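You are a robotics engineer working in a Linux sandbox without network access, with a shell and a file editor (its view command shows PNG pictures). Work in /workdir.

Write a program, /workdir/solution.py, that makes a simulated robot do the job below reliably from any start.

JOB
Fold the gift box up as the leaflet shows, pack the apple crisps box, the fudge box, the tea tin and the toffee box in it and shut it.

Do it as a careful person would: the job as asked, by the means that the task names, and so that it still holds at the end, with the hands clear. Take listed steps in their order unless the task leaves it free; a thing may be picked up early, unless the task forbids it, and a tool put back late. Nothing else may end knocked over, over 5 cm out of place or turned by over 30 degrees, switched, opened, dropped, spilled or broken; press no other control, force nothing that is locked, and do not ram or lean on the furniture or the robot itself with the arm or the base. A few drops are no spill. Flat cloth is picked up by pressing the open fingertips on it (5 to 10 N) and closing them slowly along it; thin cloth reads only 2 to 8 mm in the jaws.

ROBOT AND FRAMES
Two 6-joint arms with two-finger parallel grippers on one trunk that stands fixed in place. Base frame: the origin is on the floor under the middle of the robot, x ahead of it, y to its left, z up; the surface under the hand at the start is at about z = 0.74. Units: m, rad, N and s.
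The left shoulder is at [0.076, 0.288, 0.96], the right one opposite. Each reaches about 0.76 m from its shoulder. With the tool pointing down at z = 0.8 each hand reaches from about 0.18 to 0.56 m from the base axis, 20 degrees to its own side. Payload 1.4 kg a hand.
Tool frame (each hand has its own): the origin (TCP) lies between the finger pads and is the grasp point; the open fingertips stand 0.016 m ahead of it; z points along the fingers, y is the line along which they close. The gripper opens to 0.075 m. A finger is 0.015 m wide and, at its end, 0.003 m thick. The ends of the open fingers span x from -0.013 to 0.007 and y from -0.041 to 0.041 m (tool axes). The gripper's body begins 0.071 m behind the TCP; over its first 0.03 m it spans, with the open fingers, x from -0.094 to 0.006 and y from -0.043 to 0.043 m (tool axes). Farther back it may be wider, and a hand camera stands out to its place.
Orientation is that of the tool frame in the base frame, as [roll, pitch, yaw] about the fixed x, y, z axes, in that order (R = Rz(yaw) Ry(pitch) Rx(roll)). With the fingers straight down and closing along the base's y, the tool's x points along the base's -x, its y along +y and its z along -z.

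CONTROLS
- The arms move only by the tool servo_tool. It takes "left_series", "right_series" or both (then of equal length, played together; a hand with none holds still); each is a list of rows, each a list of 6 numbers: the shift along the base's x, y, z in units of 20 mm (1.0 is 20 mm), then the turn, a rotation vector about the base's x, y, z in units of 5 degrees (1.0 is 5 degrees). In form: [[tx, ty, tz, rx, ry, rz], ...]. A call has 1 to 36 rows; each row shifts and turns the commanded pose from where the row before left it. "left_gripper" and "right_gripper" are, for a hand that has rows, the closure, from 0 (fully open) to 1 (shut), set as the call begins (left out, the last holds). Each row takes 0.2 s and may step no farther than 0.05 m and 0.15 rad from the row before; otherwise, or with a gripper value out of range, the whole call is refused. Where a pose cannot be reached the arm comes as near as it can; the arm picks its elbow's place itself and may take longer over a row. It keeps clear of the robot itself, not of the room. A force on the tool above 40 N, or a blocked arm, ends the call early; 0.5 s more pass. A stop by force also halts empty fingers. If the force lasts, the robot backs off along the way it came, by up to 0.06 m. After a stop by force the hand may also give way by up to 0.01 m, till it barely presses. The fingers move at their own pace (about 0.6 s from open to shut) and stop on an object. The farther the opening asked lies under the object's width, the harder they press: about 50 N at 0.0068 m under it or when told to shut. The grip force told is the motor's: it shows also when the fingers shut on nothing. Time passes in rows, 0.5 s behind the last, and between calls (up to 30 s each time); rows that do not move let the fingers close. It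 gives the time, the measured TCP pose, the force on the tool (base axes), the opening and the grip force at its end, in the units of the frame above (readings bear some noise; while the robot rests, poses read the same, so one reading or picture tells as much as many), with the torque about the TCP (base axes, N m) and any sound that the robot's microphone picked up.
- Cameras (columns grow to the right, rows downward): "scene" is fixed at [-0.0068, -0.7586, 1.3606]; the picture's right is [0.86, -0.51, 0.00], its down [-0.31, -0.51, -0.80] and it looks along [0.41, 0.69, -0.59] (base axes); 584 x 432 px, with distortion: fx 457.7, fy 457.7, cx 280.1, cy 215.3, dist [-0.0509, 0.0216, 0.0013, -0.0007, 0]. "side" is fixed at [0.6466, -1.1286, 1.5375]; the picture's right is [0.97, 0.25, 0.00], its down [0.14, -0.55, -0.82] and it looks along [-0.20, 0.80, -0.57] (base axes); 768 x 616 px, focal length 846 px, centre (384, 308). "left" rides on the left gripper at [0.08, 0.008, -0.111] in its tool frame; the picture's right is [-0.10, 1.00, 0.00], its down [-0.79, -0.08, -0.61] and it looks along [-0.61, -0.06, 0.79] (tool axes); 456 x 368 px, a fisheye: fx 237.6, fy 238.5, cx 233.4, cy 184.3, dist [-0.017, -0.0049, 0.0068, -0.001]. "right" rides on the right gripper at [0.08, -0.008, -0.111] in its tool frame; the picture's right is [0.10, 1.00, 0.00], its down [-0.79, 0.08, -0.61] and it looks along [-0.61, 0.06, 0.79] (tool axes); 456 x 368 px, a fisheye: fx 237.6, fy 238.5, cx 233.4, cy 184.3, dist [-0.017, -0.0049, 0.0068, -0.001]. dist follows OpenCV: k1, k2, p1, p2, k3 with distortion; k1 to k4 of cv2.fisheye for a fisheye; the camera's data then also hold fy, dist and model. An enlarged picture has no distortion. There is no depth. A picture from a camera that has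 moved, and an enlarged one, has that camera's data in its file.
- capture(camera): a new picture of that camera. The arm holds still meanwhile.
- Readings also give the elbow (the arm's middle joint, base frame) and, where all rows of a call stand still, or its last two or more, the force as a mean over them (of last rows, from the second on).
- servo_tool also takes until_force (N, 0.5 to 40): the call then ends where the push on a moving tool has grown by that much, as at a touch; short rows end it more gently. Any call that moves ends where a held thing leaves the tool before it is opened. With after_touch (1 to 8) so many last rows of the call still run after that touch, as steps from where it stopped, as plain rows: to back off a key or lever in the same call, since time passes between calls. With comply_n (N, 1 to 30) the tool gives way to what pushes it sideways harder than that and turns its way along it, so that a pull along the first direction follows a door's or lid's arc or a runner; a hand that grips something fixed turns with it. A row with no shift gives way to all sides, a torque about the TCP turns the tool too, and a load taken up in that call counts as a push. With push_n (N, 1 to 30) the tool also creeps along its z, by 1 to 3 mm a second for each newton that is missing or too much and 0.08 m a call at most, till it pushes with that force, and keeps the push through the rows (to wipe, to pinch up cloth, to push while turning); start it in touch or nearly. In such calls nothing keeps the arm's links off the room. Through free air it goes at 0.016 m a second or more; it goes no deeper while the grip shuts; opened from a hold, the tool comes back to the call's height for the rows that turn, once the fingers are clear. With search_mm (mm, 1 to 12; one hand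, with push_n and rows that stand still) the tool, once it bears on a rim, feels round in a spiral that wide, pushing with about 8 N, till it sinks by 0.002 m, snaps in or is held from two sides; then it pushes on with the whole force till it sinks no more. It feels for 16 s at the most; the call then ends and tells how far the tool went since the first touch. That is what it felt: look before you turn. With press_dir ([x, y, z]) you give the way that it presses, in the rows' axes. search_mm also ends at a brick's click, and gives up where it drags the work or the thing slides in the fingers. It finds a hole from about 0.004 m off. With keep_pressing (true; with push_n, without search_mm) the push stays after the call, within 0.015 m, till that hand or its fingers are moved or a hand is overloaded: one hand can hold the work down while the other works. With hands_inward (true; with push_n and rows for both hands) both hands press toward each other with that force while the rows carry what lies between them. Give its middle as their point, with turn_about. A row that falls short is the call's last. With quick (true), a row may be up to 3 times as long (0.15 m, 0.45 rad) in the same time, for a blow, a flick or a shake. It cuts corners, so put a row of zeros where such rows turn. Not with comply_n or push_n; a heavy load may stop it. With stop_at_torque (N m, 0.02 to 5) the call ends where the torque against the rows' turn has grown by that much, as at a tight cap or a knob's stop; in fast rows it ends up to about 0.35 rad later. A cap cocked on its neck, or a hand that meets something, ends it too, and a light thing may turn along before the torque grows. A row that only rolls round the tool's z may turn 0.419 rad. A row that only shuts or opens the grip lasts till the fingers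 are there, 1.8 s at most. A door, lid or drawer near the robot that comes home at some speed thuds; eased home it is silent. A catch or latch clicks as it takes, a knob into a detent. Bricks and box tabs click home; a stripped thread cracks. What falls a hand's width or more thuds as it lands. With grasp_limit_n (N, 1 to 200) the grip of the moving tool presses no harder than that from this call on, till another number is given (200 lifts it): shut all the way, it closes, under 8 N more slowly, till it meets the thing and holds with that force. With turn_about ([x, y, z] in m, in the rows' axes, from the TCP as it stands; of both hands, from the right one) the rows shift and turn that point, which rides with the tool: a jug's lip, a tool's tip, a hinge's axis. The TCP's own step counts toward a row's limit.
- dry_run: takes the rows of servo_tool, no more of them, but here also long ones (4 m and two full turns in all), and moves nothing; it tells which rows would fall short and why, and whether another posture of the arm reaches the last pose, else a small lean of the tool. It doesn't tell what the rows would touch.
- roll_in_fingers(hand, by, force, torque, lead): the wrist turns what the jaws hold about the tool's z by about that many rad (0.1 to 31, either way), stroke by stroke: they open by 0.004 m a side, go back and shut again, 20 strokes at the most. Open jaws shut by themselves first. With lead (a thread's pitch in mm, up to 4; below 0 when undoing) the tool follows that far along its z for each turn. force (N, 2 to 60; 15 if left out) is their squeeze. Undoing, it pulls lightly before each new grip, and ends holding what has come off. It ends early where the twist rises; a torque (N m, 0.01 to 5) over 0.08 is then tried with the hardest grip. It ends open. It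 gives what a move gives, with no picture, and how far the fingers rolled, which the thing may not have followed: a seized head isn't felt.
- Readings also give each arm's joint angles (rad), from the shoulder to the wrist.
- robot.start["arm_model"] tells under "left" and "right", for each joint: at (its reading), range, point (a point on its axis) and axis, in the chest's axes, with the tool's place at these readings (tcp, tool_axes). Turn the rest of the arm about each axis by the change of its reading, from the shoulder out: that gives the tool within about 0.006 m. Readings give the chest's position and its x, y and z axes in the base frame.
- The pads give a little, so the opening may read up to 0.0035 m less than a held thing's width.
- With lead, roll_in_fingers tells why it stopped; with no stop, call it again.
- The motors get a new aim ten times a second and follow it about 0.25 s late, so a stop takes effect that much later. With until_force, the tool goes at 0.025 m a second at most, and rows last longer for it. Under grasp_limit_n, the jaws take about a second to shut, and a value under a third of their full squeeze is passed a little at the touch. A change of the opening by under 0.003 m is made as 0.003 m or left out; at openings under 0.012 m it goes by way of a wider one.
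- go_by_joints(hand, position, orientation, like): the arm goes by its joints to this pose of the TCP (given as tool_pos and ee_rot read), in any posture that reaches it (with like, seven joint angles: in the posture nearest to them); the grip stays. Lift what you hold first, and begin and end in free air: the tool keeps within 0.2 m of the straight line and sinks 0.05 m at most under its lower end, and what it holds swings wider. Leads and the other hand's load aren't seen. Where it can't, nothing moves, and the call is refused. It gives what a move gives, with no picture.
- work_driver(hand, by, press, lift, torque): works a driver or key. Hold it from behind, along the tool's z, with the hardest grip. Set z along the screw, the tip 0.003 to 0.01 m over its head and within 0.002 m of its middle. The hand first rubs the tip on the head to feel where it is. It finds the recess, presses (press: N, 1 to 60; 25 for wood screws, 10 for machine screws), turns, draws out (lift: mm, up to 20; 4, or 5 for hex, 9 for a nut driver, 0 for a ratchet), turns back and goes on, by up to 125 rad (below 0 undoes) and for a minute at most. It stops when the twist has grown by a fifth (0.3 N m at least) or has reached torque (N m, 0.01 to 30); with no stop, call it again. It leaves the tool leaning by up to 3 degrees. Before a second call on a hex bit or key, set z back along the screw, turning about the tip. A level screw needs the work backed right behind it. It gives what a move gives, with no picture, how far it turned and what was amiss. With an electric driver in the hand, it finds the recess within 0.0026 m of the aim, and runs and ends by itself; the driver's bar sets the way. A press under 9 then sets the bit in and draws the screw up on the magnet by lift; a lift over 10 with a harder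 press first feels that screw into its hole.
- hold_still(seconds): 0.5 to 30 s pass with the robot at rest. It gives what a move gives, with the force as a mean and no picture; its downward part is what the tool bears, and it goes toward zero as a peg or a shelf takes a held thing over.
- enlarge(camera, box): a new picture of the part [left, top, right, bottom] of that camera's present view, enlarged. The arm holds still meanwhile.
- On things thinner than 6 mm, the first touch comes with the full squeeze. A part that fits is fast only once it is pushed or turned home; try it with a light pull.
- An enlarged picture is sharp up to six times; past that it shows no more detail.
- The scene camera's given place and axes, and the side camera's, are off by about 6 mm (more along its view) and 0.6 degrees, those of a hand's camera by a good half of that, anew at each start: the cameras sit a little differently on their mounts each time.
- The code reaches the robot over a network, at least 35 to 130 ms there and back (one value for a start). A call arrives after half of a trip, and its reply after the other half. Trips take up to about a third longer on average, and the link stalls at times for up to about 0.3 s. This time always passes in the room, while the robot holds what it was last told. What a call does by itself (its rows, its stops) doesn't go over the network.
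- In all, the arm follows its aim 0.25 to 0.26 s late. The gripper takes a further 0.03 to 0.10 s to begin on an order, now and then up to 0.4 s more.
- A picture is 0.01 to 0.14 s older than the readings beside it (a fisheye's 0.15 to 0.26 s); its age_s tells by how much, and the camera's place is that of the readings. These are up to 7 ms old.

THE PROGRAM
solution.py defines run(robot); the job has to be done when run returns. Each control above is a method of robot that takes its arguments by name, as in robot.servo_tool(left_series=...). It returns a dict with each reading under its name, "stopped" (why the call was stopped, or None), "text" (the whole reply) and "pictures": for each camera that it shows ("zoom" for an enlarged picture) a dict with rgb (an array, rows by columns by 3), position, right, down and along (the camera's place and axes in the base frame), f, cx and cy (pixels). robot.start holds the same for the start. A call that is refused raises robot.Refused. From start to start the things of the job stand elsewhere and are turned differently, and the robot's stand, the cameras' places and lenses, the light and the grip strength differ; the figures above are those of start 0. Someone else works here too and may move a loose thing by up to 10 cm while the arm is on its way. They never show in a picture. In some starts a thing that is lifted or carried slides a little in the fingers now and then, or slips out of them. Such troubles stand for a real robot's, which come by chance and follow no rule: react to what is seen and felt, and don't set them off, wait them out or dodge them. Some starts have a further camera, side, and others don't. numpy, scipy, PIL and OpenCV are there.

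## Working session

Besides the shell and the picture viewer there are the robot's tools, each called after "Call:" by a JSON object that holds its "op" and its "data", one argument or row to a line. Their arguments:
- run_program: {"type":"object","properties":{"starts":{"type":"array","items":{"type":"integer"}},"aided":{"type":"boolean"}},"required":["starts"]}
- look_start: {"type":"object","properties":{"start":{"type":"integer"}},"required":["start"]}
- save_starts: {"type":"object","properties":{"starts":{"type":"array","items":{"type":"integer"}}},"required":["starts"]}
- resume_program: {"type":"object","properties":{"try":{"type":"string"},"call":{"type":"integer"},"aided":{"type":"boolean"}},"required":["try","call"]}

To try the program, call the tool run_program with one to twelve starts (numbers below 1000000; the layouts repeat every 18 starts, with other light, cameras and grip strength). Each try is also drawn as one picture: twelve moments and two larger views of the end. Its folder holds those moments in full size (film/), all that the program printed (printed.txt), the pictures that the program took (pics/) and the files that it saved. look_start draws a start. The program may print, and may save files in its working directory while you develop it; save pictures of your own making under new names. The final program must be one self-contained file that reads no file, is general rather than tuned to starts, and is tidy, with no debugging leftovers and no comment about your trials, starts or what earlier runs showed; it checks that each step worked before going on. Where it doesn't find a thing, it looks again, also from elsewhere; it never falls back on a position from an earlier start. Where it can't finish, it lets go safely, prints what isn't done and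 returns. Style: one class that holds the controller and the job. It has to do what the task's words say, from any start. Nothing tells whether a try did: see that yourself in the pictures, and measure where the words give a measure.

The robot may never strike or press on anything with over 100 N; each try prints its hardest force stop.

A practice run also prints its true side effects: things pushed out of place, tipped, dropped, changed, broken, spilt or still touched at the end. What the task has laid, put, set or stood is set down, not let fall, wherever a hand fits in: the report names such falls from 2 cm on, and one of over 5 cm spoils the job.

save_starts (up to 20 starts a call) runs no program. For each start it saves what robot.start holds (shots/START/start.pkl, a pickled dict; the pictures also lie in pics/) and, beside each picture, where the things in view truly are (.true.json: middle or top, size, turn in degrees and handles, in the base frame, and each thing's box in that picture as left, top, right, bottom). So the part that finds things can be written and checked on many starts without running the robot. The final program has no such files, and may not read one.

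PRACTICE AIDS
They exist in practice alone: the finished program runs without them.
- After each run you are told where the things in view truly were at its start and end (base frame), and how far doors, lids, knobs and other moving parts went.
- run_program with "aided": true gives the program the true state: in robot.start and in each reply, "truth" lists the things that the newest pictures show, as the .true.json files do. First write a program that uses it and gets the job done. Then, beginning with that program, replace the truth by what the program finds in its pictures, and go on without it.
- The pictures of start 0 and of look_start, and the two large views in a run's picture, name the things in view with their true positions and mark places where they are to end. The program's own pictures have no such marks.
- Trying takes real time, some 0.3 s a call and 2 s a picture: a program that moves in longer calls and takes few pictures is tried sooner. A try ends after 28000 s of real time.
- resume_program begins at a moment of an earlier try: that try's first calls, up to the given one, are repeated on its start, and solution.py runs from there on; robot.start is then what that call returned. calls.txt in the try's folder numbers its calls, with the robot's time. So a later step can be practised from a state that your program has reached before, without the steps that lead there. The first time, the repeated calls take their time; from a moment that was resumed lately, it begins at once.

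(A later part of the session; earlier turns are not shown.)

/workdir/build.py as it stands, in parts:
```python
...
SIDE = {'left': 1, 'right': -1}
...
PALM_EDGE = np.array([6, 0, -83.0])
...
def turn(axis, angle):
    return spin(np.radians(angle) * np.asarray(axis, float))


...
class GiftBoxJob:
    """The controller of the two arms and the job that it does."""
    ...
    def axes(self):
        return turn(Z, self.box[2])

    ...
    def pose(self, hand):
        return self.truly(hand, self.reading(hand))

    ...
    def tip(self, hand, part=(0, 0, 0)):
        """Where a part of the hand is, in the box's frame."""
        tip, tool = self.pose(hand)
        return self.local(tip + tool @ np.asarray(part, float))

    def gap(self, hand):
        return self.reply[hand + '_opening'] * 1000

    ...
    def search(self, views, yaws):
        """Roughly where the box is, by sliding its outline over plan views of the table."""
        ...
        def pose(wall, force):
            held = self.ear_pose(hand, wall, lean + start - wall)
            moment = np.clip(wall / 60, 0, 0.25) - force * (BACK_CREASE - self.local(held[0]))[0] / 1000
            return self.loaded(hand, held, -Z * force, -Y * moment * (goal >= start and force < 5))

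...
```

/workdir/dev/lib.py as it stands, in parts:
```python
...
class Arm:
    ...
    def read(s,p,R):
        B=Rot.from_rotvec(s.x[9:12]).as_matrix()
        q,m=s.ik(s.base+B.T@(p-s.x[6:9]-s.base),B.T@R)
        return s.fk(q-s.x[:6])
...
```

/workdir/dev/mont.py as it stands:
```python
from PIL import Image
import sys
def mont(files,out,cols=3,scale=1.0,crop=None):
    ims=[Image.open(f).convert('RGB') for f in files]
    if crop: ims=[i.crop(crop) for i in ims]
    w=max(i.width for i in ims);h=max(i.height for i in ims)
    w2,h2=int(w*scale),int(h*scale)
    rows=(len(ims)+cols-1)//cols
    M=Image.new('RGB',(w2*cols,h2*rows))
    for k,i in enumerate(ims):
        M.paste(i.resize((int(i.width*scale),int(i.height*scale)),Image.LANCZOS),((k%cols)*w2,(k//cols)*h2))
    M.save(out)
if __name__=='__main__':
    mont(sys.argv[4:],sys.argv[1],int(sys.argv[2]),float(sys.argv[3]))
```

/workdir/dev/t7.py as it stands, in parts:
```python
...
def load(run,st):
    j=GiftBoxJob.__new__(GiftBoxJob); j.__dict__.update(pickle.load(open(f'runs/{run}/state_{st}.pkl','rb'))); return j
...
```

View /tmp/m.png

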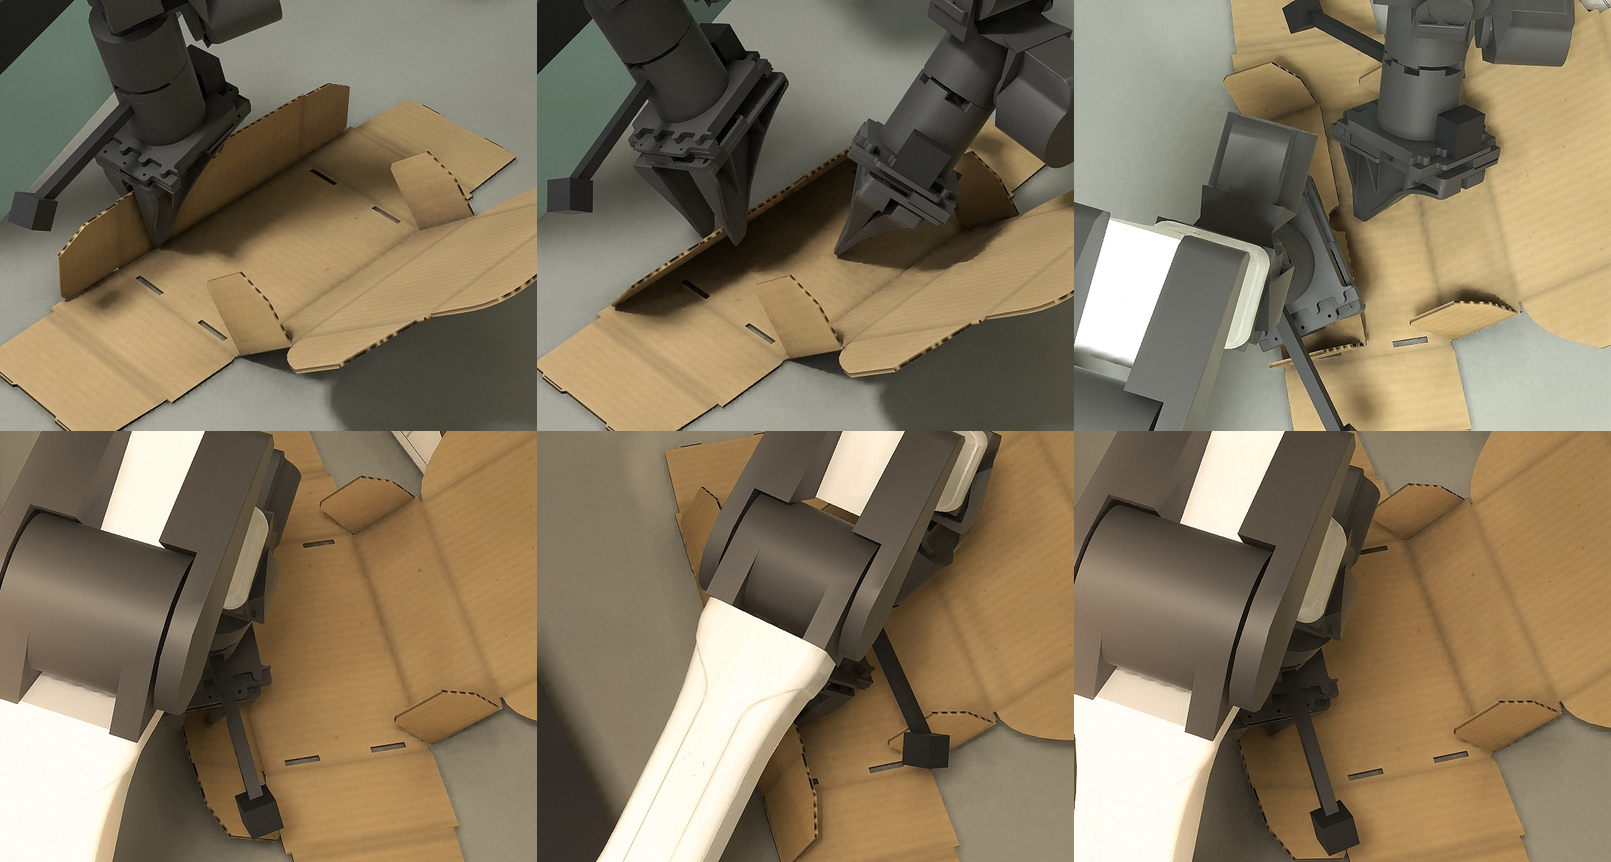

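```bash
cd /workdir; for d in runs/09[02]_start*; do echo -n "${d#runs/} "; grep -E 'ear up' $d/printed.txt | sed -E 's/\|.*//; s/ +\[[0-9]+\] ear up://' | tr '\n' ';'; echo; done; for s in 2 12; do echo "=== $s"; sed -n '/== prepare_sides/,$p' runs/092_start$s/printed.txt | sed -E 's/servo_tool stopped//; s/the commanded pose.*//' | cut -c1-170 | head -64; done
```

```text
090_start0  lbe=51 ; rbe=48 lbe=88 ;
090_start1  rbe=50 ; lbe=49 rbe=88 ;
090_start10 
090_start12  rbe=47 ; lbe=53 rbe=89 ;
090_start3  lbe=69 ; rbe=49 lbe=90 ;
090_start5  lbe=48 ; rbe=49 lbe=90 ;
092_start0  lbe=46 ; rbe=48 lbe=89 ;
092_start12  rbe=51 ; lbe=52 rbe=89 ;
092_start14  rbe=54 ; lbe=49 rbe=89 ;
092_start16  rbe=48 ; lbe=53 rbe=78 ;
092_start2  lbe=50 ; rbe=49 lbe=90 ;
092_start3 
092_start4 
092_start5  lbe=48 ; rbe=49 lbe=89 ;
092_start6  lbe=64 ; rbe=46 lbe=90 ;
092_start7  rbe=48 ; lbe=51 rbe=90 ;
092_start8  lbe=51 ; rbe=52 lbe=89 ;
092_start9  lbe=50 ; rbe=49 lbe=90 ;
=== 2
== prepare_sides  call 389  t=718
  [392] fit r n 180 415 -4 -1.2 moved -1 -2 -0.4  | err -0.3 -1.4 -0.0 lbe=90 low=41 lwt=41 lfe=91 rfe=89 bw=92 rwt=39
  [398] clamped: lbe=90 row=42 rfe=91 rbe=92 low=41 lwt=41 rwt=39 lfe=91 | err -0 -1 -0.0 tilt 0 gaps 2.3 2.6
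  [408] walls upright: rfe=90 row=42 rbe=90 rwt=39 lwt=41 lfe=90 | err -1 -0 -0.0 tilt 1 gaps 22.0 2.3
  [411] fit l n 243 414 -9 -0.9 moved -1 -5 0.3 outer+1=38(0) | err -0.3 5.0 -0.3 rfe=90 row=42 rbe=90 rwt=39 fw=91 bw=92
  [415] funnel: lwt=45 rfe=91 row=42 rbe=90 low=83 rwt=39 lbe=90 lfe=90 | err -0 5 -0.3 tilt 2 gaps 58.0 2.3
  [419] outer up: lwt=53 rfe=90 row=42 rbe=91 low=89 liw=3 rwt=39 lbe=90 lfe=90 | err 8 4 -4.3 tilt 1 gaps 40.6 2.3
  [426] fit l n 265 422 -14 -4.1 moved 6 4 -3.1  | err -1.0 -1.2 -0.2 rfe=91 row=42 rbe=91 rwt=39 fw=91 bw=92 llw=-2 lid=-3
  [430] funnel: rfe=91 row=42 lwt=66 rbe=91 low=89 rwt=39 lbe=90 lfe=90 liw=9 | err -1 -1 -0.2 tilt 1 gaps 58.0 2.3
  [434] outer up: lwt=59 rfe=91 row=42 liw=7 rbe=91 low=90 rwt=39 lbe=90 llw=-4 lfe=90 | err -0 -1 -1.2 tilt 0 gaps 42.0 2.3
  [439] rolled: liw=74 low=88 lbe=90 lwt=79 rfe=90 row=42 rbe=91 lfe=90 rwt=39 | err 1 -1 -1.2 tilt 0 gaps 29.6 2.3
  [441] squeezed: liw=93 low=89 lbe=90 lwt=77 row=42 rfe=90 rbe=91 lfe=90 rwt=39 | err 1 -1 -1.2 tilt 0 gaps 16.8 2.3
    at l tip [24.8 97.5 29.3] F [-1.2 -1.1  2. ] gap 16.8
4.9
  [450] squeezed: low=90 liw=111 lbe=90 rfe=91 row=42 rbe=91 lwt=69 lfe=90 rwt=39 | err -0 -1 -0.2 tilt 0 gaps 8.7 2.3
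    at l tip [25.3 99.4 23.8] F [-0.1 -0.9  0.4] gap 8.7
21.3
  [459] squeezed: low=90 liw=111 lbe=90 rfe=91 row=42 lwt=69 rbe=91 lfe=90 rwt=39 | err -0 -0 -0.2 tilt 1 gaps 8.7 2.3
    at l tip [ 25.5 101.   24.1] F [-2.9  2.1 -0.1] gap 8.7
28.2
  [468] squeezed: lbe=90 low=90 liw=110 rfe=91 row=42 rbe=91 lwt=70 lfe=90 rwt=39 | err -1 -0 -0.2 tilt 1 gaps 9.3 2.3
    at l tip [ 25.6 100.1  23.9] F [ 0.1 -0.4 -0.3] gap 9.3
7.2
  [478] latched 0: low=89 lbe=90 liw=98 rfe=91 row=42 lwt=68 rbe=91 lfe=90 rwt=39 | err -1 -0 0.8 tilt 1 gaps 29.6 2.3
  [482] fit l n 253 420 -16 -3.4 moved -3 -3 0.7  | err 1.0 2.8 0.1 rfe=91 row=42 rbe=91 rwt=39 fw=91 bw=91 lwt=43
  [486] funnel: liw=66 lwt=43 rfe=91 row=42 rbe=91 low=52 rwt=39 lbe=89 lfe=90 | err -0 3 0.1 tilt 1 gaps 57.7 2.3
  [490] outer up: lwt=43 row=42 rfe=90 liw=66 rbe=90 low=90 lbe=90 rwt=39 lfe=90 | err 5 3 -2.9 tilt 2 gaps 42.3 2.3
  [495] rolled: liw=94 low=88 row=42 rfe=90 lbe=90 lfe=90 rbe=90 lwt=64 rwt=39 | err 4 4 -1.9 tilt 1 gaps 31.0 2.3
  [497] squeezed: low=90 liw=113 row=42 rfe=90 lbe=90 lfe=90 rbe=90 lwt=67 rwt=39 | err 5 4 -2.9 tilt 1 gaps 9.0 2.3
    at l tip [ 19.7 103.7  21.6] F [-0.5  0.3 -0.4] gap 9.0
17.7
  [503] squeezed: low=90 liw=110 row=42 rfe=89 lbe=90 lfe=90 rbe=90 lwt=70 rwt=39 | err 4 4 -1.9 tilt 1 gaps 9.0 2.3
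    at l tip [ 18.9 103.5  20.1] F [-0.9  1.5  0.3] gap 9.0
17.7
  [512] squeezed: low=90 liw=111 row=42 rfe=90 lbe=90 lfe=90 rbe=90 lwt=69 rwt=39 | err 4 4 -1.9 tilt 1 gaps 8.7 2.3
    at l tip [ 19.5 104.   21.1] F [-2.2  1.5  0.1] gap 8.7
31.2
  [521] squeezed: low=90 liw=111 lbe=90 row=42 rfe=90 lwt=69 rbe=90 lfe=90 rwt=39 | err 4 4 -1.9 tilt 1 gaps 9.0 2.3
    at l tip [ 23.  104.1  22.7] F [ 0.6 -0.1 -1.5] gap 9.0
23.1
  [531] latched 0: liw=94 low=89 lbe=90 row=42 rfe=90 lwt=68 rbe=90 lfe=90 rwt=39 | err 4 4 -1.9 tilt 1 gaps 30.2 2.3
  [535] fit l n 223 424 -16 -5.0 moved 2 0 -1.6  | err 0.2 3.1 -0.3 rfe=90 row=42 rbe=90 rwt=39 fw=91 bw=91 lwt=43
  [539] funnel: liw=67 lwt=43 rfe=90 row=42 rbe=90 low=52 rwt=39 lbe=89 lfe=90 | err 0 3 0.7 tilt 1 gaps 58.0 2.3
  [543] outer up: lwt=43 row=42 rfe=90 liw=67 rbe=90 low=90 lbe=90 rwt=39 lfe=90 | err 5 3 -2.3 tilt 2 gaps 42.6 2.3
  [548] rolled: liw=95 low=88 row=42 rfe=89 lbe=90 lfe=90 rbe=90 lwt=64 rwt=39 | err 4 4 -1.3 tilt 2 gaps 29.9 2.3
  [550] squeezed: low=90 liw=111 row=42 rfe=89 lbe=90 lfe=90 rbe=90 lwt=69 rwt=39 | err 4 3 -1.3 tilt 1 gaps 9.6 2.3
    at l tip [ 18.8 103.2  21.1] F [ 0.  -0.1  2.1] gap 9.6
3.8
  [556] squeezed: low=90 liw=110 lbe=90 row=42 rfe=89 lwt=70 rbe=90 lfe=90 rwt=39 | err 4 3 -2.3 tilt 1 gaps 9.6 2.3
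    at l tip [ 22.  103.1  22.7] F [-1.7  0.5  0.6] gap 9.6
4.7
  [565] squeezed: low=90 liw=110 lbe=90 row=42 rfe=89 lwt=70 rbe=90 lfe=90 rwt=39 | err 4 3 -1.3 tilt 1 gaps 9.3 2.3
    at l tip [ 22.3 102.2  23.2] F [-1.7  1.6  1.2] gap 9.3
7.1
  [574] squeezed: low=90 liw=110 lbe=90 row=42 rfe=89 lwt=70 rbe=90 lfe=90 rwt=39 | err 4 3 -1.3 tilt 1 gaps 9.6 2.3
    at l tip [ 23.5 102.3  23.6] F [-0.8 -0.1 -0.6] gap 9.6
5.4
  [584] latched 0: low=89 liw=97 lbe=90 row=42 rfe=89 rbe=90 lwt=68 lfe=90 rwt=39 | err 4 3 -1.3 tilt 1 gaps 29.9 2.3
  [588] fit l n 225 426 -15 -5.7 moved 2 0 -0.8  | err 0.8 3.9 0.4 row=42 rfe=90 rbe=90 rwt=39 fw=91 bw=91 lwt=43
Traceback (most recent call last):
  File "solution.py", line 1619, in go
    getattr(s, name)(*args)
    ~~~~~~~~~~~~~~~~^^^^^^^
  File "solution.py", line 1284, in roll_sides
=== 12
== prepare_sides  call 421  t=750
  [424] fit r n 183 419 -7 0.2 moved 2 -2 -0.0  | err -0.8 -0.0 -0.9 lbe=90 low=43 lwt=41 lfe=90 rfe=89 bw=92 rwt=38
  [431] clamped: lbe=90 row=41 rfe=90 rbe=90 low=43 rwt=38 lwt=41 lfe=90 | err -1 -0 -0.9 tilt 0 gaps 2.2 2.8
  [441] walls upright: row=41 rfe=90 rbe=90 rwt=38 lwt=41 lfe=90 | err -2 -2 0.1 tilt 0 gaps 22.1 2.2
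  [444] fit l n 285 418 -12 0.5 moved -2 -5 0.3 outer+1=39(0) | err -0.0 2.5 -0.2 row=41 rfe=90 rbe=90 rwt=38 fw=91 bw=92
  [448] funnel: lwt=46 row=41 rfe=90 rbe=90 low=80 rwt=38 lbe=91 lfe=90 | err -0 2 -0.2 tilt 1 gaps 57.8 2.2
  [452] outer up: lwt=64 liw=10 row=41 rfe=90 rbe=90 low=86 rwt=38 lbe=91 lfe=90 llw=-4 | err 3 2 -2.2 tilt 0 gaps 41.9 2.2
  [457] rolled: liw=55 low=89 lwt=96 row=41 rfe=90 lbe=90 rbe=90 lfe=90 rwt=38 | err 5 2 -3.2 tilt 0 gaps 30.7 2.2
  [459] squeezed: liw=64 low=89 lwt=97 row=41 lbe=90 rfe=89 rbe=90 lfe=90 rwt=38 | err 5 2 -3.2 tilt 0 gaps 23.6 2.2
    at l tip [24.1 98.4 29.9] F [-0.  -0.9 -0.1] gap 23.6
3.9
  [468] squeezed: liw=76 low=89 lbe=90 row=41 rfe=90 lwt=88 rbe=90 lfe=90 rwt=38 | err 4 2 -2.2 tilt 1 gaps 22.7 2.2
    at l tip [24.4 97.  26.3] F [ 1.4 -0.  -0.2] gap 22.7
6.8
  [477] squeezed: liw=99 low=89 lbe=90 row=41 rfe=90 lwt=73 rbe=90 lfe=90 rwt=38 | err 3 1 -2.2 tilt 1 gaps 15.6 2.2
    at l tip [ 24.  100.2  25.4] F [-0.6  0.1 -0.5] gap 15.6
5.3
  [486] squeezed: low=90 liw=110 lbe=90 row=41 rfe=91 lwt=70 rbe=91 lfe=90 rwt=38 | err 1 1 -1.2 tilt 1 gaps 8.8 2.2
    at l tip [ 22.4 102.6  25.4] F [-0.1  0.6  0.1] gap 8.8
24.4
  [496] latched 0: low=90 liw=110 lbe=90 rfe=91 row=41 lwt=69 rbe=91 lfe=90 rwt=38 | err 1 1 -1.2 tilt 1 gaps 30.2 2.2
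  [500] fit l n 274 418 -13 -0.3 moved 0 1 -0.8  | err 0.5 -0.1 -0.4 row=41 rfe=91 rbe=91 rwt=38 fw=90 bw=91
  [504] funnel: row=41 rfe=91 lwt=69 rbe=91 low=90 liw=109 rwt=38 lbe=90 lfe=90 | err 0 -0 -0.4 tilt 1 gaps 58.0 2.2
  [508] outer up: lwt=70 row=41 rfe=91 rbe=91 liw=109 low=90 rwt=38 lbe=90 lfe=90 llw=-2 | err 2 -1 -1.4 tilt 0 gaps 42.1 2.2
  [513] rolled: liw=108 low=90 lbe=90 row=41 rfe=90 lwt=70 rbe=90 lfe=90 rwt=38 | err 3 1 -1.4 tilt 1 gaps 31.0 2.2
  [515] squeezed: low=90 liw=108 lbe=90 row=41 rfe=90 lwt=70 rbe=91 lfe=90 rwt=38 | err 3 -0 -1.4 tilt 1 gaps 10.9 2.2
    at l tip [ 20.4 102.3  23.7] F [ 0.4 -0.1  0.2] gap 10.9
4.4
  [524] squeezed: low=90 liw=110 lbe=90 row=41 rfe=91 lwt=69 rbe=91 lfe=90 rwt=38 | err 2 -0 -1.4 tilt 1 gaps 10.1 2.2
    at l tip [ 22.6 101.9  25. ] F [0.4 0.8 0.4] gap 10.1
4.5
  [533] squeezed: low=90 liw=110 lbe=90 row=41 rfe=91 lwt=71 rbe=91 lfe=90 rwt=38 | err 1 -0 -0.4 tilt 1 gaps 8.6 2.2
    at l tip [ 22.5 102.1  25.3] F [ 0.9 -0.3 -0.3] gap 8.6
36.1
  [542] squeezed: low=90 liw=110 lbe=90 rfe=91 row=41 lwt=69 rbe=91 lfe=90 rwt=38 | err 1 -0 -0.4 tilt 1 gaps 10.0 2.2
    at l tip [ 23.1 102.   24.9] F [ 0.8  0.  -0.7] gap 10.0
4.3
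  [552] latched 0: low=90 liw=110 lbe=90 rfe=91 row=41 lwt=69 rbe=91 lfe=90 rwt=38 | err 0 -0 -0.4 tilt 1 gaps 30.1 2.2
  [556] fit l n 282 418 -13 -0.1 moved 0 0 0.1  | err 0.3 -0.7 -0.5 row=41 rfe=91 rbe=91 rwt=38 fw=90 bw=91
  [560] funnel: row=41 rfe=91 lwt=69 rbe=91 low=90 liw=109 rwt=38 lbe=90 lfe=90 | err 0 -1 -0.5 tilt 1 gaps 58.0 2.2
  [564] outer up: lwt=69 row=41 rfe=91 rbe=91 liw=109 low=90 rwt=38 lbe=90 lfe=90 llw=-2 | err 2 -0 -0.5 tilt 0 gaps 42.1 2.2
  [569] rolled: liw=88 low=88 row=41 lbe=90 rfe=90 lwt=68 rbe=90 lfe=90 rwt=38 | err 3 1 -1.5 tilt 1 gaps 31.2 2.2
  [571] squeezed: liw=103 low=90 lbe=90 row=41 rfe=90 lwt=71 rbe=90 lfe=90 rwt=38 | err 3 -0 -1.5 tilt 1 gaps 13.8 2.2
    at l tip [ 21.5 101.3  25.2] F [ 0.7 -0.8  0.3] gap 13.8
4.2
  [580] squeezed: low=90 liw=110 lbe=90 row=41 rfe=90 lwt=69 rbe=90 lfe=90 rwt=38 | err 3 -0 -1.5 tilt 0 gaps 10.1 2.2
    at l tip [ 23.9 102.5  23.7] F [-0.   0.7  0.5] gap 10.1
4.6
  [589] squeezed: low=90 liw=110 lbe=90 row=41 rfe=90 lwt=69 rbe=90 lfe=90 rwt=38 | err 2 -0 -1.5 tilt 1 gaps 10.2 2.2
    at l tip [ 24.3 102.6  24.7] F [-0.4  0.4 -0.3] gap 10.2
3.7
  [598] squeezed: low=90 liw=109 lbe=90 row=40 rfe=91 lwt=69 rbe=91 lfe=90 rwt=38 | err 2 -0 -0.5 tilt 0 gaps 10.2 2.2
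    at l tip [ 24.7 102.1  24.6] F [ 1.  -0.1  0.1] gap 10.2
3.9
  [608] latched 0: low=90 liw=109 lbe=90 row=40 rfe=91 rbe=91 lwt=69 lfe=90 rwt=38 | err 1 -0 -0.5 tilt 1 gaps 30.2 2.2
  [612] fit l n 260 419 -16 -0.2 moved 1 -2 -0.1  | err 1.0 1.4 -0.5 row=40 rfe=91 rbe=91 rwt=38 fw=91 bw=91 lwt=50
  [616] funnel: lwt=50 liw=67 row=40 rfe=91 rbe=91 low=52 rwt=38 lbe=89 lfe=90 | err 1 2 -0.5 tilt 1 gaps 58.0 2.2
  [620] outer up: lwt=50 row=40 rfe=90 liw=67 rbe=91 low=90 rwt=38 lbe=90 lfe=90 llw=-4 | err 3 2 -1.5 tilt 1 gaps 42.2 2.2
  [625] rolled: liw=89 low=88 row=40 lbe=90 rfe=90 lwt=67 rbe=90 lfe=90 rwt=38 | err 4 2 -1.5 tilt 1 gaps 31.1 2.2
  [627] squeezed: low=90 liw=110 lbe=90 row=40 rfe=90 lwt=69 rbe=90 lfe=90 rwt=38 | err 4 2 -2.5 tilt 1 gaps 10.6 2.2
    at l tip [ 22.  103.   24.1] F [-1.7  2.1  1.1] gap 10.6
3.9
  [636] squeezed: low=90 liw=103 lbe=90 row=40 rfe=90 lwt=77 rbe=90 lfe=90 rwt=38 | err 3 3 -1.5 tilt 1 gaps 8.9 2.2
    at l tip [ 22.  105.6  22.1] F [-0.4  1.2 -0.3] gap 8.9
```

```bash
cd /workdir; for s in 0 7 8 9 14; do echo "=== $s"; grep -E 'rolled:|squeezed:|latched' runs/092_start$s/printed.txt | sed -E 's/ (lbe|rbe|lfe|rfe|fw|bw|llw|rlw|lid)=-?[0-9]+//g' | cut -c1-130; done; python3 dev/rd3.py 092_start2 549 566 left
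```

```text
=== 0
  [442] rolled: liw=57 low=89 lwt=94 row=41 rwt=36 | err 7 -1 -3.9 tilt 0 gaps 30.0 2.4
  [444] squeezed: liw=65 low=90 lwt=96 row=41 rwt=36 | err 7 -1 -3.9 tilt 0 gaps 23.2 2.4
  [453] squeezed: liw=73 low=89 row=41 lwt=90 rwt=36 | err 5 -0 -2.9 tilt 1 gaps 23.2 2.4
  [462] squeezed: liw=85 low=89 row=41 lwt=82 rwt=36 | err 4 -0 -1.9 tilt 1 gaps 20.8 2.4
  [471] squeezed: low=90 liw=108 row=41 lwt=72 rwt=36 | err 4 -0 -1.9 tilt 1 gaps 8.8 2.4
  [481] latched 0: low=90 liw=105 row=41 lwt=74 rwt=36 | err 3 -0 -1.9 tilt 1 gaps 30.0 2.4
  [498] rolled: liw=104 low=90 lwt=75 row=41 rwt=36 | err 2 -1 -0.7 tilt 1 gaps 32.0 2.4
  [500] squeezed: liw=105 low=90 row=41 lwt=75 rwt=36 | err 2 -1 -0.7 tilt 0 gaps 8.8 2.4
  [506] latched 2: low=90 liw=96 row=41 lwt=83 rwt=36 | err 1 -1 -0.7 tilt 1 gaps 30.4 2.4
  [527] rolled: riw=56 liw=96 low=90 row=89 rwt=98 lwt=84 | err 0 -0 0.1 tilt 0 gaps 8.4 29.2
  [529] squeezed: riw=67 row=89 liw=96 low=90 rwt=95 lwt=84 | err 0 -0 0.1 tilt 0 gaps 8.4 23.2
  [538] squeezed: riw=79 row=89 liw=96 low=90 lwt=84 rwt=86 | err -1 -1 0.1 tilt 0 gaps 8.4 22.0
  [545] latched 2: row=90 riw=99 liw=96 low=90 lwt=84 rwt=80 | err -2 -1 0.1 tilt 0 gaps 8.4 30.4
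=== 7
  [453] rolled: liw=53 low=89 lwt=98 row=40 rwt=38 | err 0 -0 -1.0 tilt 0 gaps 30.8 2.4
  [455] squeezed: liw=64 low=89 lwt=97 row=40 rwt=38 | err 0 -0 -1.0 tilt 0 gaps 23.2 2.4
  [464] squeezed: liw=76 low=89 row=40 lwt=88 rwt=38 | err 0 -0 -1.0 tilt 0 gaps 22.1 2.4
  [473] squeezed: liw=88 low=89 row=40 lwt=80 rwt=38 | err -1 1 -0.0 tilt 1 gaps 19.4 2.4
  [482] squeezed: low=90 liw=109 row=40 lwt=71 rwt=38 | err -2 2 -0.0 tilt 1 gaps 8.9 2.4
  [492] latched 0: liw=106 low=90 row=40 lwt=73 rwt=38 | err -2 2 -0.0 tilt 0 gaps 29.7 2.4
  [509] rolled: liw=104 low=90 lwt=75 row=40 rwt=38 | err -0 -0 -0.4 tilt 0 gaps 31.9 2.4
  [511] squeezed: low=90 liw=104 row=40 lwt=76 rwt=38 | err -0 -0 -0.4 tilt 0 gaps 8.6 2.4
  [517] latched 2: low=90 liw=100 row=40 lwt=80 rwt=38 | err -1 1 0.6 tilt 1 gaps 30.2 2.4
  [538] rolled: riw=58 liw=101 low=90 row=89 lwt=80 rwt=98 | err -1 -2 0.1 tilt 0 gaps 8.6 29.7
  [540] squeezed: riw=66 liw=101 low=90 row=89 lwt=80 rwt=96 | err -1 -2 0.1 tilt 0 gaps 8.6 25.1
  [549] squeezed: riw=75 liw=101 low=90 row=89 lwt=80 rwt=89 | err 0 -1 1.1 tilt 0 gaps 8.6 23.2
  [559] latched 2: row=90 riw=98 liw=101 low=90 lwt=80 rwt=81 | err 0 -0 1.1 tilt 0 gaps 8.6 30.0
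=== 8
  [420] rolled: liw=61 low=88 lwt=89 row=42 rwt=34 | err 4 6 -2.3 tilt 0 gaps 30.1 2.4
  [422] squeezed: liw=73 low=89 lwt=90 row=42 rwt=34 | err 5 5 -2.3 tilt 0 gaps 21.0 2.4
  [431] squeezed: liw=86 low=90 row=42 lwt=80 rwt=34 | err 2 5 -1.3 tilt 2 gaps 21.0 2.1
  [440] squeezed: low=90 liw=110 row=42 lwt=70 rwt=34 | err -1 6 -0.3 tilt 1 gaps 8.8 2.4
  [449] squeezed: low=90 liw=110 row=42 lwt=69 rwt=34 | err -0 6 -0.3 tilt 1 gaps 10.1 2.1
  [459] latched 0: low=90 liw=96 row=41 lwt=68 rwt=34 | err -2 6 0.7 tilt 1 gaps 30.1 2.1
  [476] rolled: liw=91 low=88 row=41 lwt=68 rwt=34 | err 2 7 -1.9 tilt 2 gaps 29.4 2.1
  [478] squeezed: low=90 liw=110 row=41 lwt=69 rwt=34 | err 3 7 -1.9 tilt 2 gaps 10.9 2.1
  [488] latched 2: liw=99 low=90 row=41 lwt=80 rwt=34 | err 2 7 -1.9 tilt 2 gaps 29.7 2.1
  [509] rolled: riw=55 row=89 low=90 liw=99 rwt=98 lwt=82 | err 1 1 1.1 tilt 0 gaps 8.4 30.8
  [511] squeezed: riw=64 row=89 low=90 liw=99 rwt=97 lwt=82 | err 1 2 1.1 tilt 0 gaps 8.4 23.4
  [520] squeezed: riw=74 row=89 low=90 liw=99 rwt=90 lwt=82 | err -1 0 1.1 tilt 1 gaps 8.8 23.4
  [529] squeezed: row=90 riw=109 low=90 liw=99 rwt=69 lwt=82 | err -1 0 1.1 tilt 0 gaps 8.4 10.1
  [538] squeezed: row=90 riw=106 low=90 liw=99 rwt=74 lwt=82 | err -2 0 1.1 tilt 0 gaps 8.4 9.1
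  [547] latched 2: row=90 riw=99 low=90 liw=99 rwt=80 lwt=82 | err -2 0 1.1 tilt 0 gaps 8.4 30.1
=== 9
  [473] rolled: liw=70 low=89 lwt=82 row=39 rwt=41 | err -2 1 -1.1 tilt 0 gaps 29.8 2.1
  [475] squeezed: liw=84 low=89 lwt=83 row=39 rwt=41 | err -1 1 -1.1 tilt 0 gaps 19.3 2.1
  [484] squeezed: liw=102 low=90 row=39 lwt=78 rwt=41 | err -1 1 -1.1 tilt 0 gaps 9.0 2.1
  [493] latched 2: low=90 liw=98 row=39 lwt=82 rwt=41 | err -3 2 -0.1 tilt 1 gaps 30.4 2.1
  [514] rolled: riw=59 liw=97 low=90 row=89 lwt=83 rwt=98 | err 0 -0 1.1 tilt 0 gaps 8.4 29.0
  [516] squeezed: riw=66 liw=97 low=90 row=89 lwt=83 rwt=96 | err 0 -0 1.1 tilt 0 gaps 8.4 24.8
  [525] squeezed: riw=85 liw=97 low=90 row=89 lwt=83 rwt=82 | err 1 1 1.1 tilt 0 gaps 8.4 20.2
  [533] latched 2: row=90 riw=99 liw=97 low=90 lwt=83 rwt=80 | err 0 1 1.1 tilt 0 gaps 8.4 30.4
=== 14
  [442] rolled: liw=54 low=89 lwt=98 row=42 rwt=40 | err 4 4 -2.0 tilt 0 gaps 30.8 2.8
  [444] squeezed: liw=64 low=89 lwt=97 row=42 rwt=40 | err 4 4 -2.0 tilt 0 gaps 23.4 2.8
  [453] squeezed: liw=74 low=89 row=42 lwt=90 rwt=40 | err 3 4 -2.0 tilt 1 gaps 23.1 2.4
  [462] squeezed: liw=99 low=89 row=42 lwt=74 rwt=40 | err 2 4 -1.0 tilt 1 gaps 15.7 2.4
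  [472] latched 2: low=90 liw=100 row=42 lwt=80 rwt=40 | err 1 3 -1.0 tilt 1 gaps 29.7 2.4
  [493] rolled: riw=55 low=90 liw=100 row=89 rwt=98 lwt=80 | err 1 -0 1.5 tilt 0 gaps 8.4 30.8
  [495] squeezed: riw=72 row=89 low=90 liw=100 rwt=91 lwt=80 | err 1 -0 1.5 tilt 0 gaps 8.4 22.0
  [504] squeezed: riw=94 row=89 low=90 liw=100 rwt=76 lwt=80 | err 1 -0 1.5 tilt 0 gaps 8.4 17.1
  [514] latched 2: row=90 riw=100 low=90 liw=100 rwt=80 lwt=80 | err -0 1 0.5 tilt 0 gaps 8.4 29.7
549 l tip [ 12.9 100.5  21.1] palm [-50.6  97.3  74.9] lean -46 -3 F [ 0. -0.  2.] gap 9.6 4N 
551 l tip [ 12.8 100.7  15.6] palm [-50.6  97.9  69.5] lean -46 -3 F [-3.  2.  9.] gap 9.6 5N 
552 l tip [ 12.1 100.2  14.9] palm [-51.1  97.5  69. ] lean -45 -3 F [-4.  2. 12.] gap 9.6 5N 
553 l tip [ 11.1 100.7  15.2] palm [-53.2  96.8  67.8] lean -47 -4 F [-3.  2. 18.] gap 9.9 5N 
554 l tip [12.  99.9 16.1] palm [-53.9  96.1  66.8] lean -48 -4 F [-3.  2. 22.] gap 9.6 5N 
555 l tip [ 14.3 100.7  22.7] palm [-50.2  96.4  75.1] lean -47 -4 F [-2.  0.  1.] gap 9.6 5N 
557 l tip [ 14.3 100.2  22.9] palm [-50.   95.8  75.6] lean -46 -4 F [-2.  2.  1.] gap 9.0 30N 
558 l tip [14.6 98.2 23.3] palm [-49.8  94.7  75.8] lean -47 -3 F [-1.  0.  0.] gap 14.2 1N 
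559 l tip [14.2 99.7 22.9] palm [-49.8  95.7  75.9] lean -46 -4 F [-1.  1.  0.] gap 9.3 8N 
560 l tip [ 13.9 100.5  17.7] palm [-50.2  96.3  70.7] lean -46 -4 F [-5.  1.  8.] gap 9.3 9N 
561 l tip [ 15.1 100.1  16.4] palm [-49.2  97.1  69.2] lean -46 -3 F [-4.  2. 10.] gap 9.6 8N 
562 l tip [14.6 99.8 15.6] palm [-50.1  96.8  67.9] lean -47 -3 F [-1.  0. 15.] gap 9.6 8N 
563 l tip [14.8 99.5 15.8] palm [-50.8  96.8  66.9] lean -48 -3 F [ 1. -0. 21.] gap 9.3 7N 
564 l tip [16.5 99.6 23.2] palm [-47.7  96.7  76. ] lean -46 -3 F [-2.  2.  1.] gap 9.3 7N 
566 l tip [ 16.7 100.   23.3] palm [-47.5  97.2  76.1] lean -46 -3 F [-0.  1. -0.] gap 9.0 24N 
```

```bash
cd /workdir; cat > dev/rd5.py <<'E'
"""palm presses"""
import sys,pickle,glob,re; sys.path[:0]=['/workdir']
import numpy as np
from build import *
for run in sys.argv[1:]:
    S=pickle.load(open(sorted(glob.glob(f'runs/{run}/state_*.pkl'))[0],'rb'))
    j=GiftBoxJob.__new__(GiftBoxJob); j.__dict__.update(S); a,e=S['gauge']
    log=pickle.load(open(f'runs/{run}/log.pkl','rb')); T={}; R={n:r for n,_,r in log}
    for n,name,r in log:
        for t in (r.get('truth') or []) if name in('capture','enlarge') else []:
            if t['name']=='gift box':
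                p=np.array([t['centre'][0]*1000,t['centre'][1]*1000,(t['yaw']+270)%360-180]); T[n]=np.r_[e[:2]+turn(Z,e[2]-a[2])[:2,:2]@(p-a)[:2],p[2]+e[2]-a[2]]
    L=open(f'runs/{run}/printed.txt').read().split('\n')
    ev=[(int(m[1]),m[2],m[3],i) for i,l in enumerate(L) for m in [re.match(r'\s+\[(\d+)\] (squeezed|latched \d): (.*)',l)] if m]
    print('==',run)
    for (n,k,s,i),(n2,k2,s2,_) in zip(ev,ev[1:]):
        if k!='squeezed': continue
        h='left' if ' at l' in L[i+1] else 'right'; c=h[0]
        g=lambda s,key:(re.search(key+r'=(\d+)',s) or [0,'?'])[1]
        out='%d%s %s/%s>%s/%s '%(n,c,g(s,c+'wt'),g(s,c+'iw'),g(s2,c+'wt'),g(s2,c+'iw'))
        for q in range(n+1,n2):
            j.reply=r=R[q]; j.box=T[n]
            if 'left_tool_pos' not in r: continue
            p=j.tip(h,PALM_EDGE); z=-j.axes().T@j.pose(h)[1][:,2]
            if p[2]<72.5 or 'click' in r['text']: out+='|z%.1f F%.0f g%.1f,%.0f%s'%(p[2],r[h+'_wrist_force'][2],j.gap(h),r[h+'_grip_force'],'*'*r['text'].count('click')); last=' u%.0f v%.0f L%.0f'%(p[0],abs(p[1]),SIDE[h]*np.degrees(np.arctan2(z[1],z[2])))
        if int(g(s2,c+'iw'))+int(g(s2,c+'wt'))>174 or 'latched' in k2: print(out+last)
E
python3 dev/rd5.py 092_start{0,2,7,8,9,12,14} 090_start{0,1} | cut -c1-190
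```

```text
== 092_start0
462l 82/85>72/108 |z70.8 F16 g8.8,30|z70.8 F24 g8.8,30 u-53 v101 L-3
471l 72/108>74/105 |z71.0 F16 g8.8,26|z70.6 F22 g8.8,26 u-53 v102 L-4
500l 75/105>83/96 |z70.5 F8 g9.6,6|z69.9 F14 g9.6,6** u-46 v102 L-2
538r 86/79>80/99 |z70.9 F8 g9.6,6** u-49 v102 L2
== 092_start2
441l 77/93>69/111 |z70.3 F8 g10.7,5|z67.9 F16 g10.7,5|z66.9 F19 g10.4,5 u-44 v98 L-1
450l 69/111>69/111 |z71.5 F13 g8.7,27|z68.5 F14 g8.7,28|z66.7 F21 g8.7,29 u-44 v101 L-1
459l 69/111>70/110 |z72.2 F6 g9.3,6|z69.7 F10 g9.3,7|z67.8 F16 g9.3,7|z67.1 F20 g9.3,7 u-42 v99 L-1
468l 70/110>68/98 |z72.2 F8 g8.7,32|z71.2 F11 g8.7,32|z68.6 F14 g8.7,33|z67.0 F20 g8.7,33 u-42 v100 L-1
497l 67/113>70/110 |z69.8 F8 g9.0,18|z68.9 F13 g9.0,18|z67.9 F20 g9.0,18|z67.0 F24 g9.0,18 u-57 v96 L-4
503l 70/110>69/111 |z70.0 F8 g9.0,32|z68.9 F13 g9.0,32|z67.7 F20 g9.0,32|z67.2 F24 g9.0,32 u-54 v97 L-3
512l 69/111>69/111 |z69.6 F7 g10.7,4|z68.9 F12 g10.7,5|z67.9 F18 g10.7,5|z67.2 F22 g10.7,4 u-53 v97 L-3
521l 69/111>68/94 |z71.9 F8 g9.0,20|z70.8 F12 g9.0,20|z68.0 F15 g9.0,20|z66.9 F23 g9.0,20 u-53 v96 L-3
550l 69/111>70/110 |z69.5 F9 g9.6,5|z69.0 F12 g9.6,5|z67.8 F18 g9.9,5|z66.8 F22 g9.6,5 u-52 v97 L-3
556l 70/110>70/110 |z70.7 F8 g9.3,9|z69.2 F10 g9.6,8|z67.9 F15 g9.6,8|z66.9 F21 g9.3,7 u-52 v96 L-4
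565l 70/110>70/110 |z70.5 F6 g9.3,9|z69.2 F10 g9.3,9|z67.6 F16 g9.6,5|z67.0 F21 g9.6,6 u-51 v97 L-3
574l 70/110>68/97 |z71.0 F8 g8.7,31|z70.3 F12 g8.7,32|z67.7 F16 g8.7,32|z67.2 F23 g8.7,31 u-51 v97 L-2
== 092_start7
473l 80/88>71/109 |z70.5 F16 g8.9,23|z67.7 F19 g8.9,23 u-46 v101 L-1
482l 71/109>73/106 |z70.1 F14 g8.9,24|z67.7 F18 g8.9,25 u-45 v101 L-1
511l 76/104>80/100 |z71.5 F10 g9.2,8|z67.8 F14 g9.5,8** u-46 v100 L-2
549r 89/75>81/98 |z71.0 F10 g8.9,22|z69.7 F14 g8.9,22|z68.6 F22 g8.9,22|z67.3 F28 g8.9,22**|z71.9 F0 g8.9,22|z71.5 F-1 g30.0,0 u-51 v102 L0
== 092_start8
431l 80/86>70/110 |z72.0 F6 g10.5,5|z69.9 F7 g10.5,5|z68.6 F15 g10.5,5|z68.4 F13 g10.5,5 u-45 v99 L-1
440l 70/110>69/110 |z70.5 F5 g10.5,5|z69.5 F8 g10.5,5|z68.4 F16 g10.5,5|z68.5 F14 g10.9,6 u-41 v99 L-0
449l 69/110>68/96 |z70.1 F6 g10.5,5|z69.5 F9 g10.5,5|z68.5 F16 g10.5,5|z68.2 F16 g10.9,6 u-43 v99 L-1
478l 69/110>80/99 |z70.2 F6 g9.5,9|z69.1 F10 g9.5,9|z67.4 F14 g9.8,5|z67.4 F14 g9.8,5** u-51 v98 L-3
520r 90/74>69/109 |z70.8 F10 g10.5,6|z68.5 F11 g10.5,7|z67.8 F19 g10.1,6|z66.9 F21 g10.1,6 u-53 v101 L2
529r 69/109>74/106 |z70.2 F8 g8.8,21|z69.4 F13 g8.8,21|z67.1 F20 g9.1,21|z66.9 F20 g8.8,21 u-56 v102 L2
538r 74/106>80/99 |z71.7 F-1 g14.0,0|z71.3 F10 g9.1,17|z70.5 F14 g9.1,17|z67.0 F17 g9.1,17** u-55 v101 L1
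== 092_start9
475l 83/84>78/102 |z70.4 F22 g9.0,28 u-48 v101 L-3
484l 78/102>82/98 |z69.8 F9 g9.9,5|z68.4 F15 g9.7,4** u-44 v100 L-3
525r 82/85>80/99 |z71.0 F9 g9.2,10|z69.6 F16 g9.2,6** u-53 v102 L1
== 092_start12
477l 73/99>70/110 |z71.7 F6 g10.6,4|z69.7 F10 g10.6,5|z69.0 F17 g10.6,3|z67.9 F22 g10.6,4 u-52 v97 L-3
486l 70/110>69/110 |z71.8 F6 g10.3,4|z69.6 F12 g10.4,5|z68.7 F18 g10.3,4|z68.1 F20 g10.3,4 u-49 v98 L-2
515l 70/108>69/110 |z70.6 F7 g10.2,6|z69.7 F11 g10.3,7|z68.8 F19 g10.2,5|z67.8 F25 g10.2,5 u-54 v99 L-2
524l 69/110>71/110 |z71.1 F4 g10.7,3|z69.8 F12 g10.7,4|z68.7 F19 g10.6,4|z67.7 F23 g10.6,4 u-51 v99 L-2
533l 71/110>69/110 |z72.1 F6 g10.1,5|z69.7 F12 g10.2,6|z68.8 F19 g10.1,5|z67.8 F24 g10.1,5 u-49 v100 L-1
542l 69/110>69/110 |z72.1 F6 g10.1,4|z70.0 F10 g10.2,5|z69.0 F16 g10.1,4|z67.9 F20 g10.1,4 u-47 v100 L-0
571l 71/103>69/110 |z71.2 F7 g10.3,5|z69.6 F12 g10.3,6|z68.6 F20 g10.3,5|z68.1 F21 g10.2,5 u-52 v100 L-1
580l 69/110>69/110 |z70.5 F9 g10.3,5|z69.6 F12 g10.3,5|z68.6 F19 g10.3,4|z67.7 F23 g10.3,4 u-52 v100 L-1
589l 69/110>69/109 |z71.2 F8 g10.3,5|z69.7 F12 g10.3,5|z68.9 F17 g10.3,5|z68.0 F22 g10.3,5 u-50 v100 L-2
598l 69/109>69/109 |z71.4 F5 g10.3,4|z69.8 F13 g10.4,5|z68.8 F18 g10.3,4|z68.0 F21 g10.2,4 u-47 v101 L-0
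627l 69/110>77/103 |z70.5 F8 g10.3,4|z69.5 F12 g8.8,27|z68.3 F22 g8.8,27|z66.9 F26 g8.8,28 u-56 v99 L-3
636l 77/103>81/98 |z70.6 F7 g8.8,29|z69.4 F12 g8.8,30|z68.0 F18 g8.8,29|z66.7 F26 g8.8,29** u-53 v99 L-2
678r 88/77>80/100 |z72.2 F16 g8.9,26|z69.0 F20 g8.9,26|z76.3 F-0 g8.9,26** u-45 v101 L1
687r 80/100>81/100 |z71.5 F17 g8.8,30|z68.7 F20 g8.8,30 u-49 v102 L-1
696r 81/100>81/98 |z70.5 F21 g8.9,28 u-49 v102 L-0
725r 82/98>82/98 |z72.2 F14 g9.0,22|z69.4 F16 g9.0,22|z68.4 F22 g9.0,22 u-48 v104 L0
731r 82/98>90/91 |z71.9 F8 g9.4,8|z69.4 F10 g9.4,8|z68.8 F15 g9.4,7|z67.8 F20 g9.4,7 u-45 v103 L1
740r 90/91>90/91 |z72.2 F14 g8.9,27|z69.4 F17 g8.9,27|z67.7 F21 g8.9,27 u-47 v103 L0
749r 90/91>89/90 |z70.3 F9 g9.4,7|z68.4 F15 g9.4,8|z68.0 F19 g9.4,8 u-44 v104 L1
778r 89/91>90/91 |z70.1 F10 g9.4,8|z68.3 F15 g9.4,8|z67.9 F20 g9.4,8 u-43 v103 L0
784r 90/91>89/91 |z70.6 F17 g9.1,20|z68.1 F18 g9.1,19 u-43 v103 L1
793r 89/91>89/91 |z70.0 F16 g8.9,29|z67.7 F19 g8.9,29 u-46 v102 L-0
802r 89/91>88/91 |z70.7 F16 g8.9,29|z68.8 F18 g8.9,29 u-45 v102 L-1
831r 88/92>89/92 |z70.6 F17 g8.9,29|z68.2 F20 g8.9,29 u-47 v102 L-0
837r 89/92>88/92 |z72.4 F13 g9.1,20|z69.9 F16 g9.1,19|z67.8 F20 g9.1,19 u-47 v103 L0
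846r 88/92>90/90 |z70.0 F10 g9.4,7|z68.0 F16 g9.4,7|z67.9 F21 g9.4,7 u-44 v102 L1
855r 90/90>89/90 |z71.5 F8 g9.4,7|z68.7 F10 g9.4,7|z68.1 F17 g9.4,8|z67.9 F20 g9.4,7 u-42 v103 L0
== 092_start14
462l 74/99>80/100 |z72.0 F8 g8.8,24|z71.0 F13 g8.8,24|z68.6 F16 g8.8,24|z68.3 F21 g8.8,25** u-50 v96 L-2
504r 76/94>80/100 |z71.0 F16 g8.8,28|z69.2 F18 g8.8,28** u-52 v101 L-2
== 090_start0
421r 33/4>33/4  u-52 v101 L-2
448r 33/4>33/4  u-52 v101 L-2
475r 33/4>33/4  u-52 v101 L-2
== 090_start1
475r 33/3>33/3  u-52 v101 L-2
502r 33/3>33/3  u-52 v101 L-2
529r 33/3>33/3 |z75.9 F8 g2.2,57** u-47 v101 L2Traceback (most recent call last):
  File "/workdir/dev/rd5.py", line 26, in <module>
    if int(g(s2,c+'iw'))+int(g(s2,c+'wt'))>174 or 'latched' in k2: print(out+last)
       ~~~^^^^^^^^^^^^^^
ValueError: invalid literal for int() with base 10: '?'
```

```bash
cd /workdir; python3 dev/mont.py /tmp/m.png 2 1.0 runs/092_start2/peek_565.jpg runs/092_start2/peek_459.jpg runs/092_start12/peek_589.jpg runs/092_start12/peek_552.jpg; ls runs/092_start12/pics | sed -n '1,400p' | tr '\n' ' ' | cut -c1-600
```

```text
000_left.json 000_left.png 000_right.json 000_right.png 000_scene.json 000_scene.png 000_side.json 000_side.png 009_left.json 009_left.png 013_left.json 013_left.png 016_left.json 016_left.png 020_left.json 020_left.png 023_left.json 023_left.png 027_left.json 027_left.png 031_left.json 031_left.png 034_left.json 034_left.png 038_left.json 038_left.png 042_left.json 042_left.png 045_left.json 045_left.png 049_left.json 049_left.png 055_right.json 055_right.png 058_right.json 058_right.png 062_right.json 062_right.png 066_right.json 066_right.png 069_right.json 069_right.png 073_right.json 073_
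```

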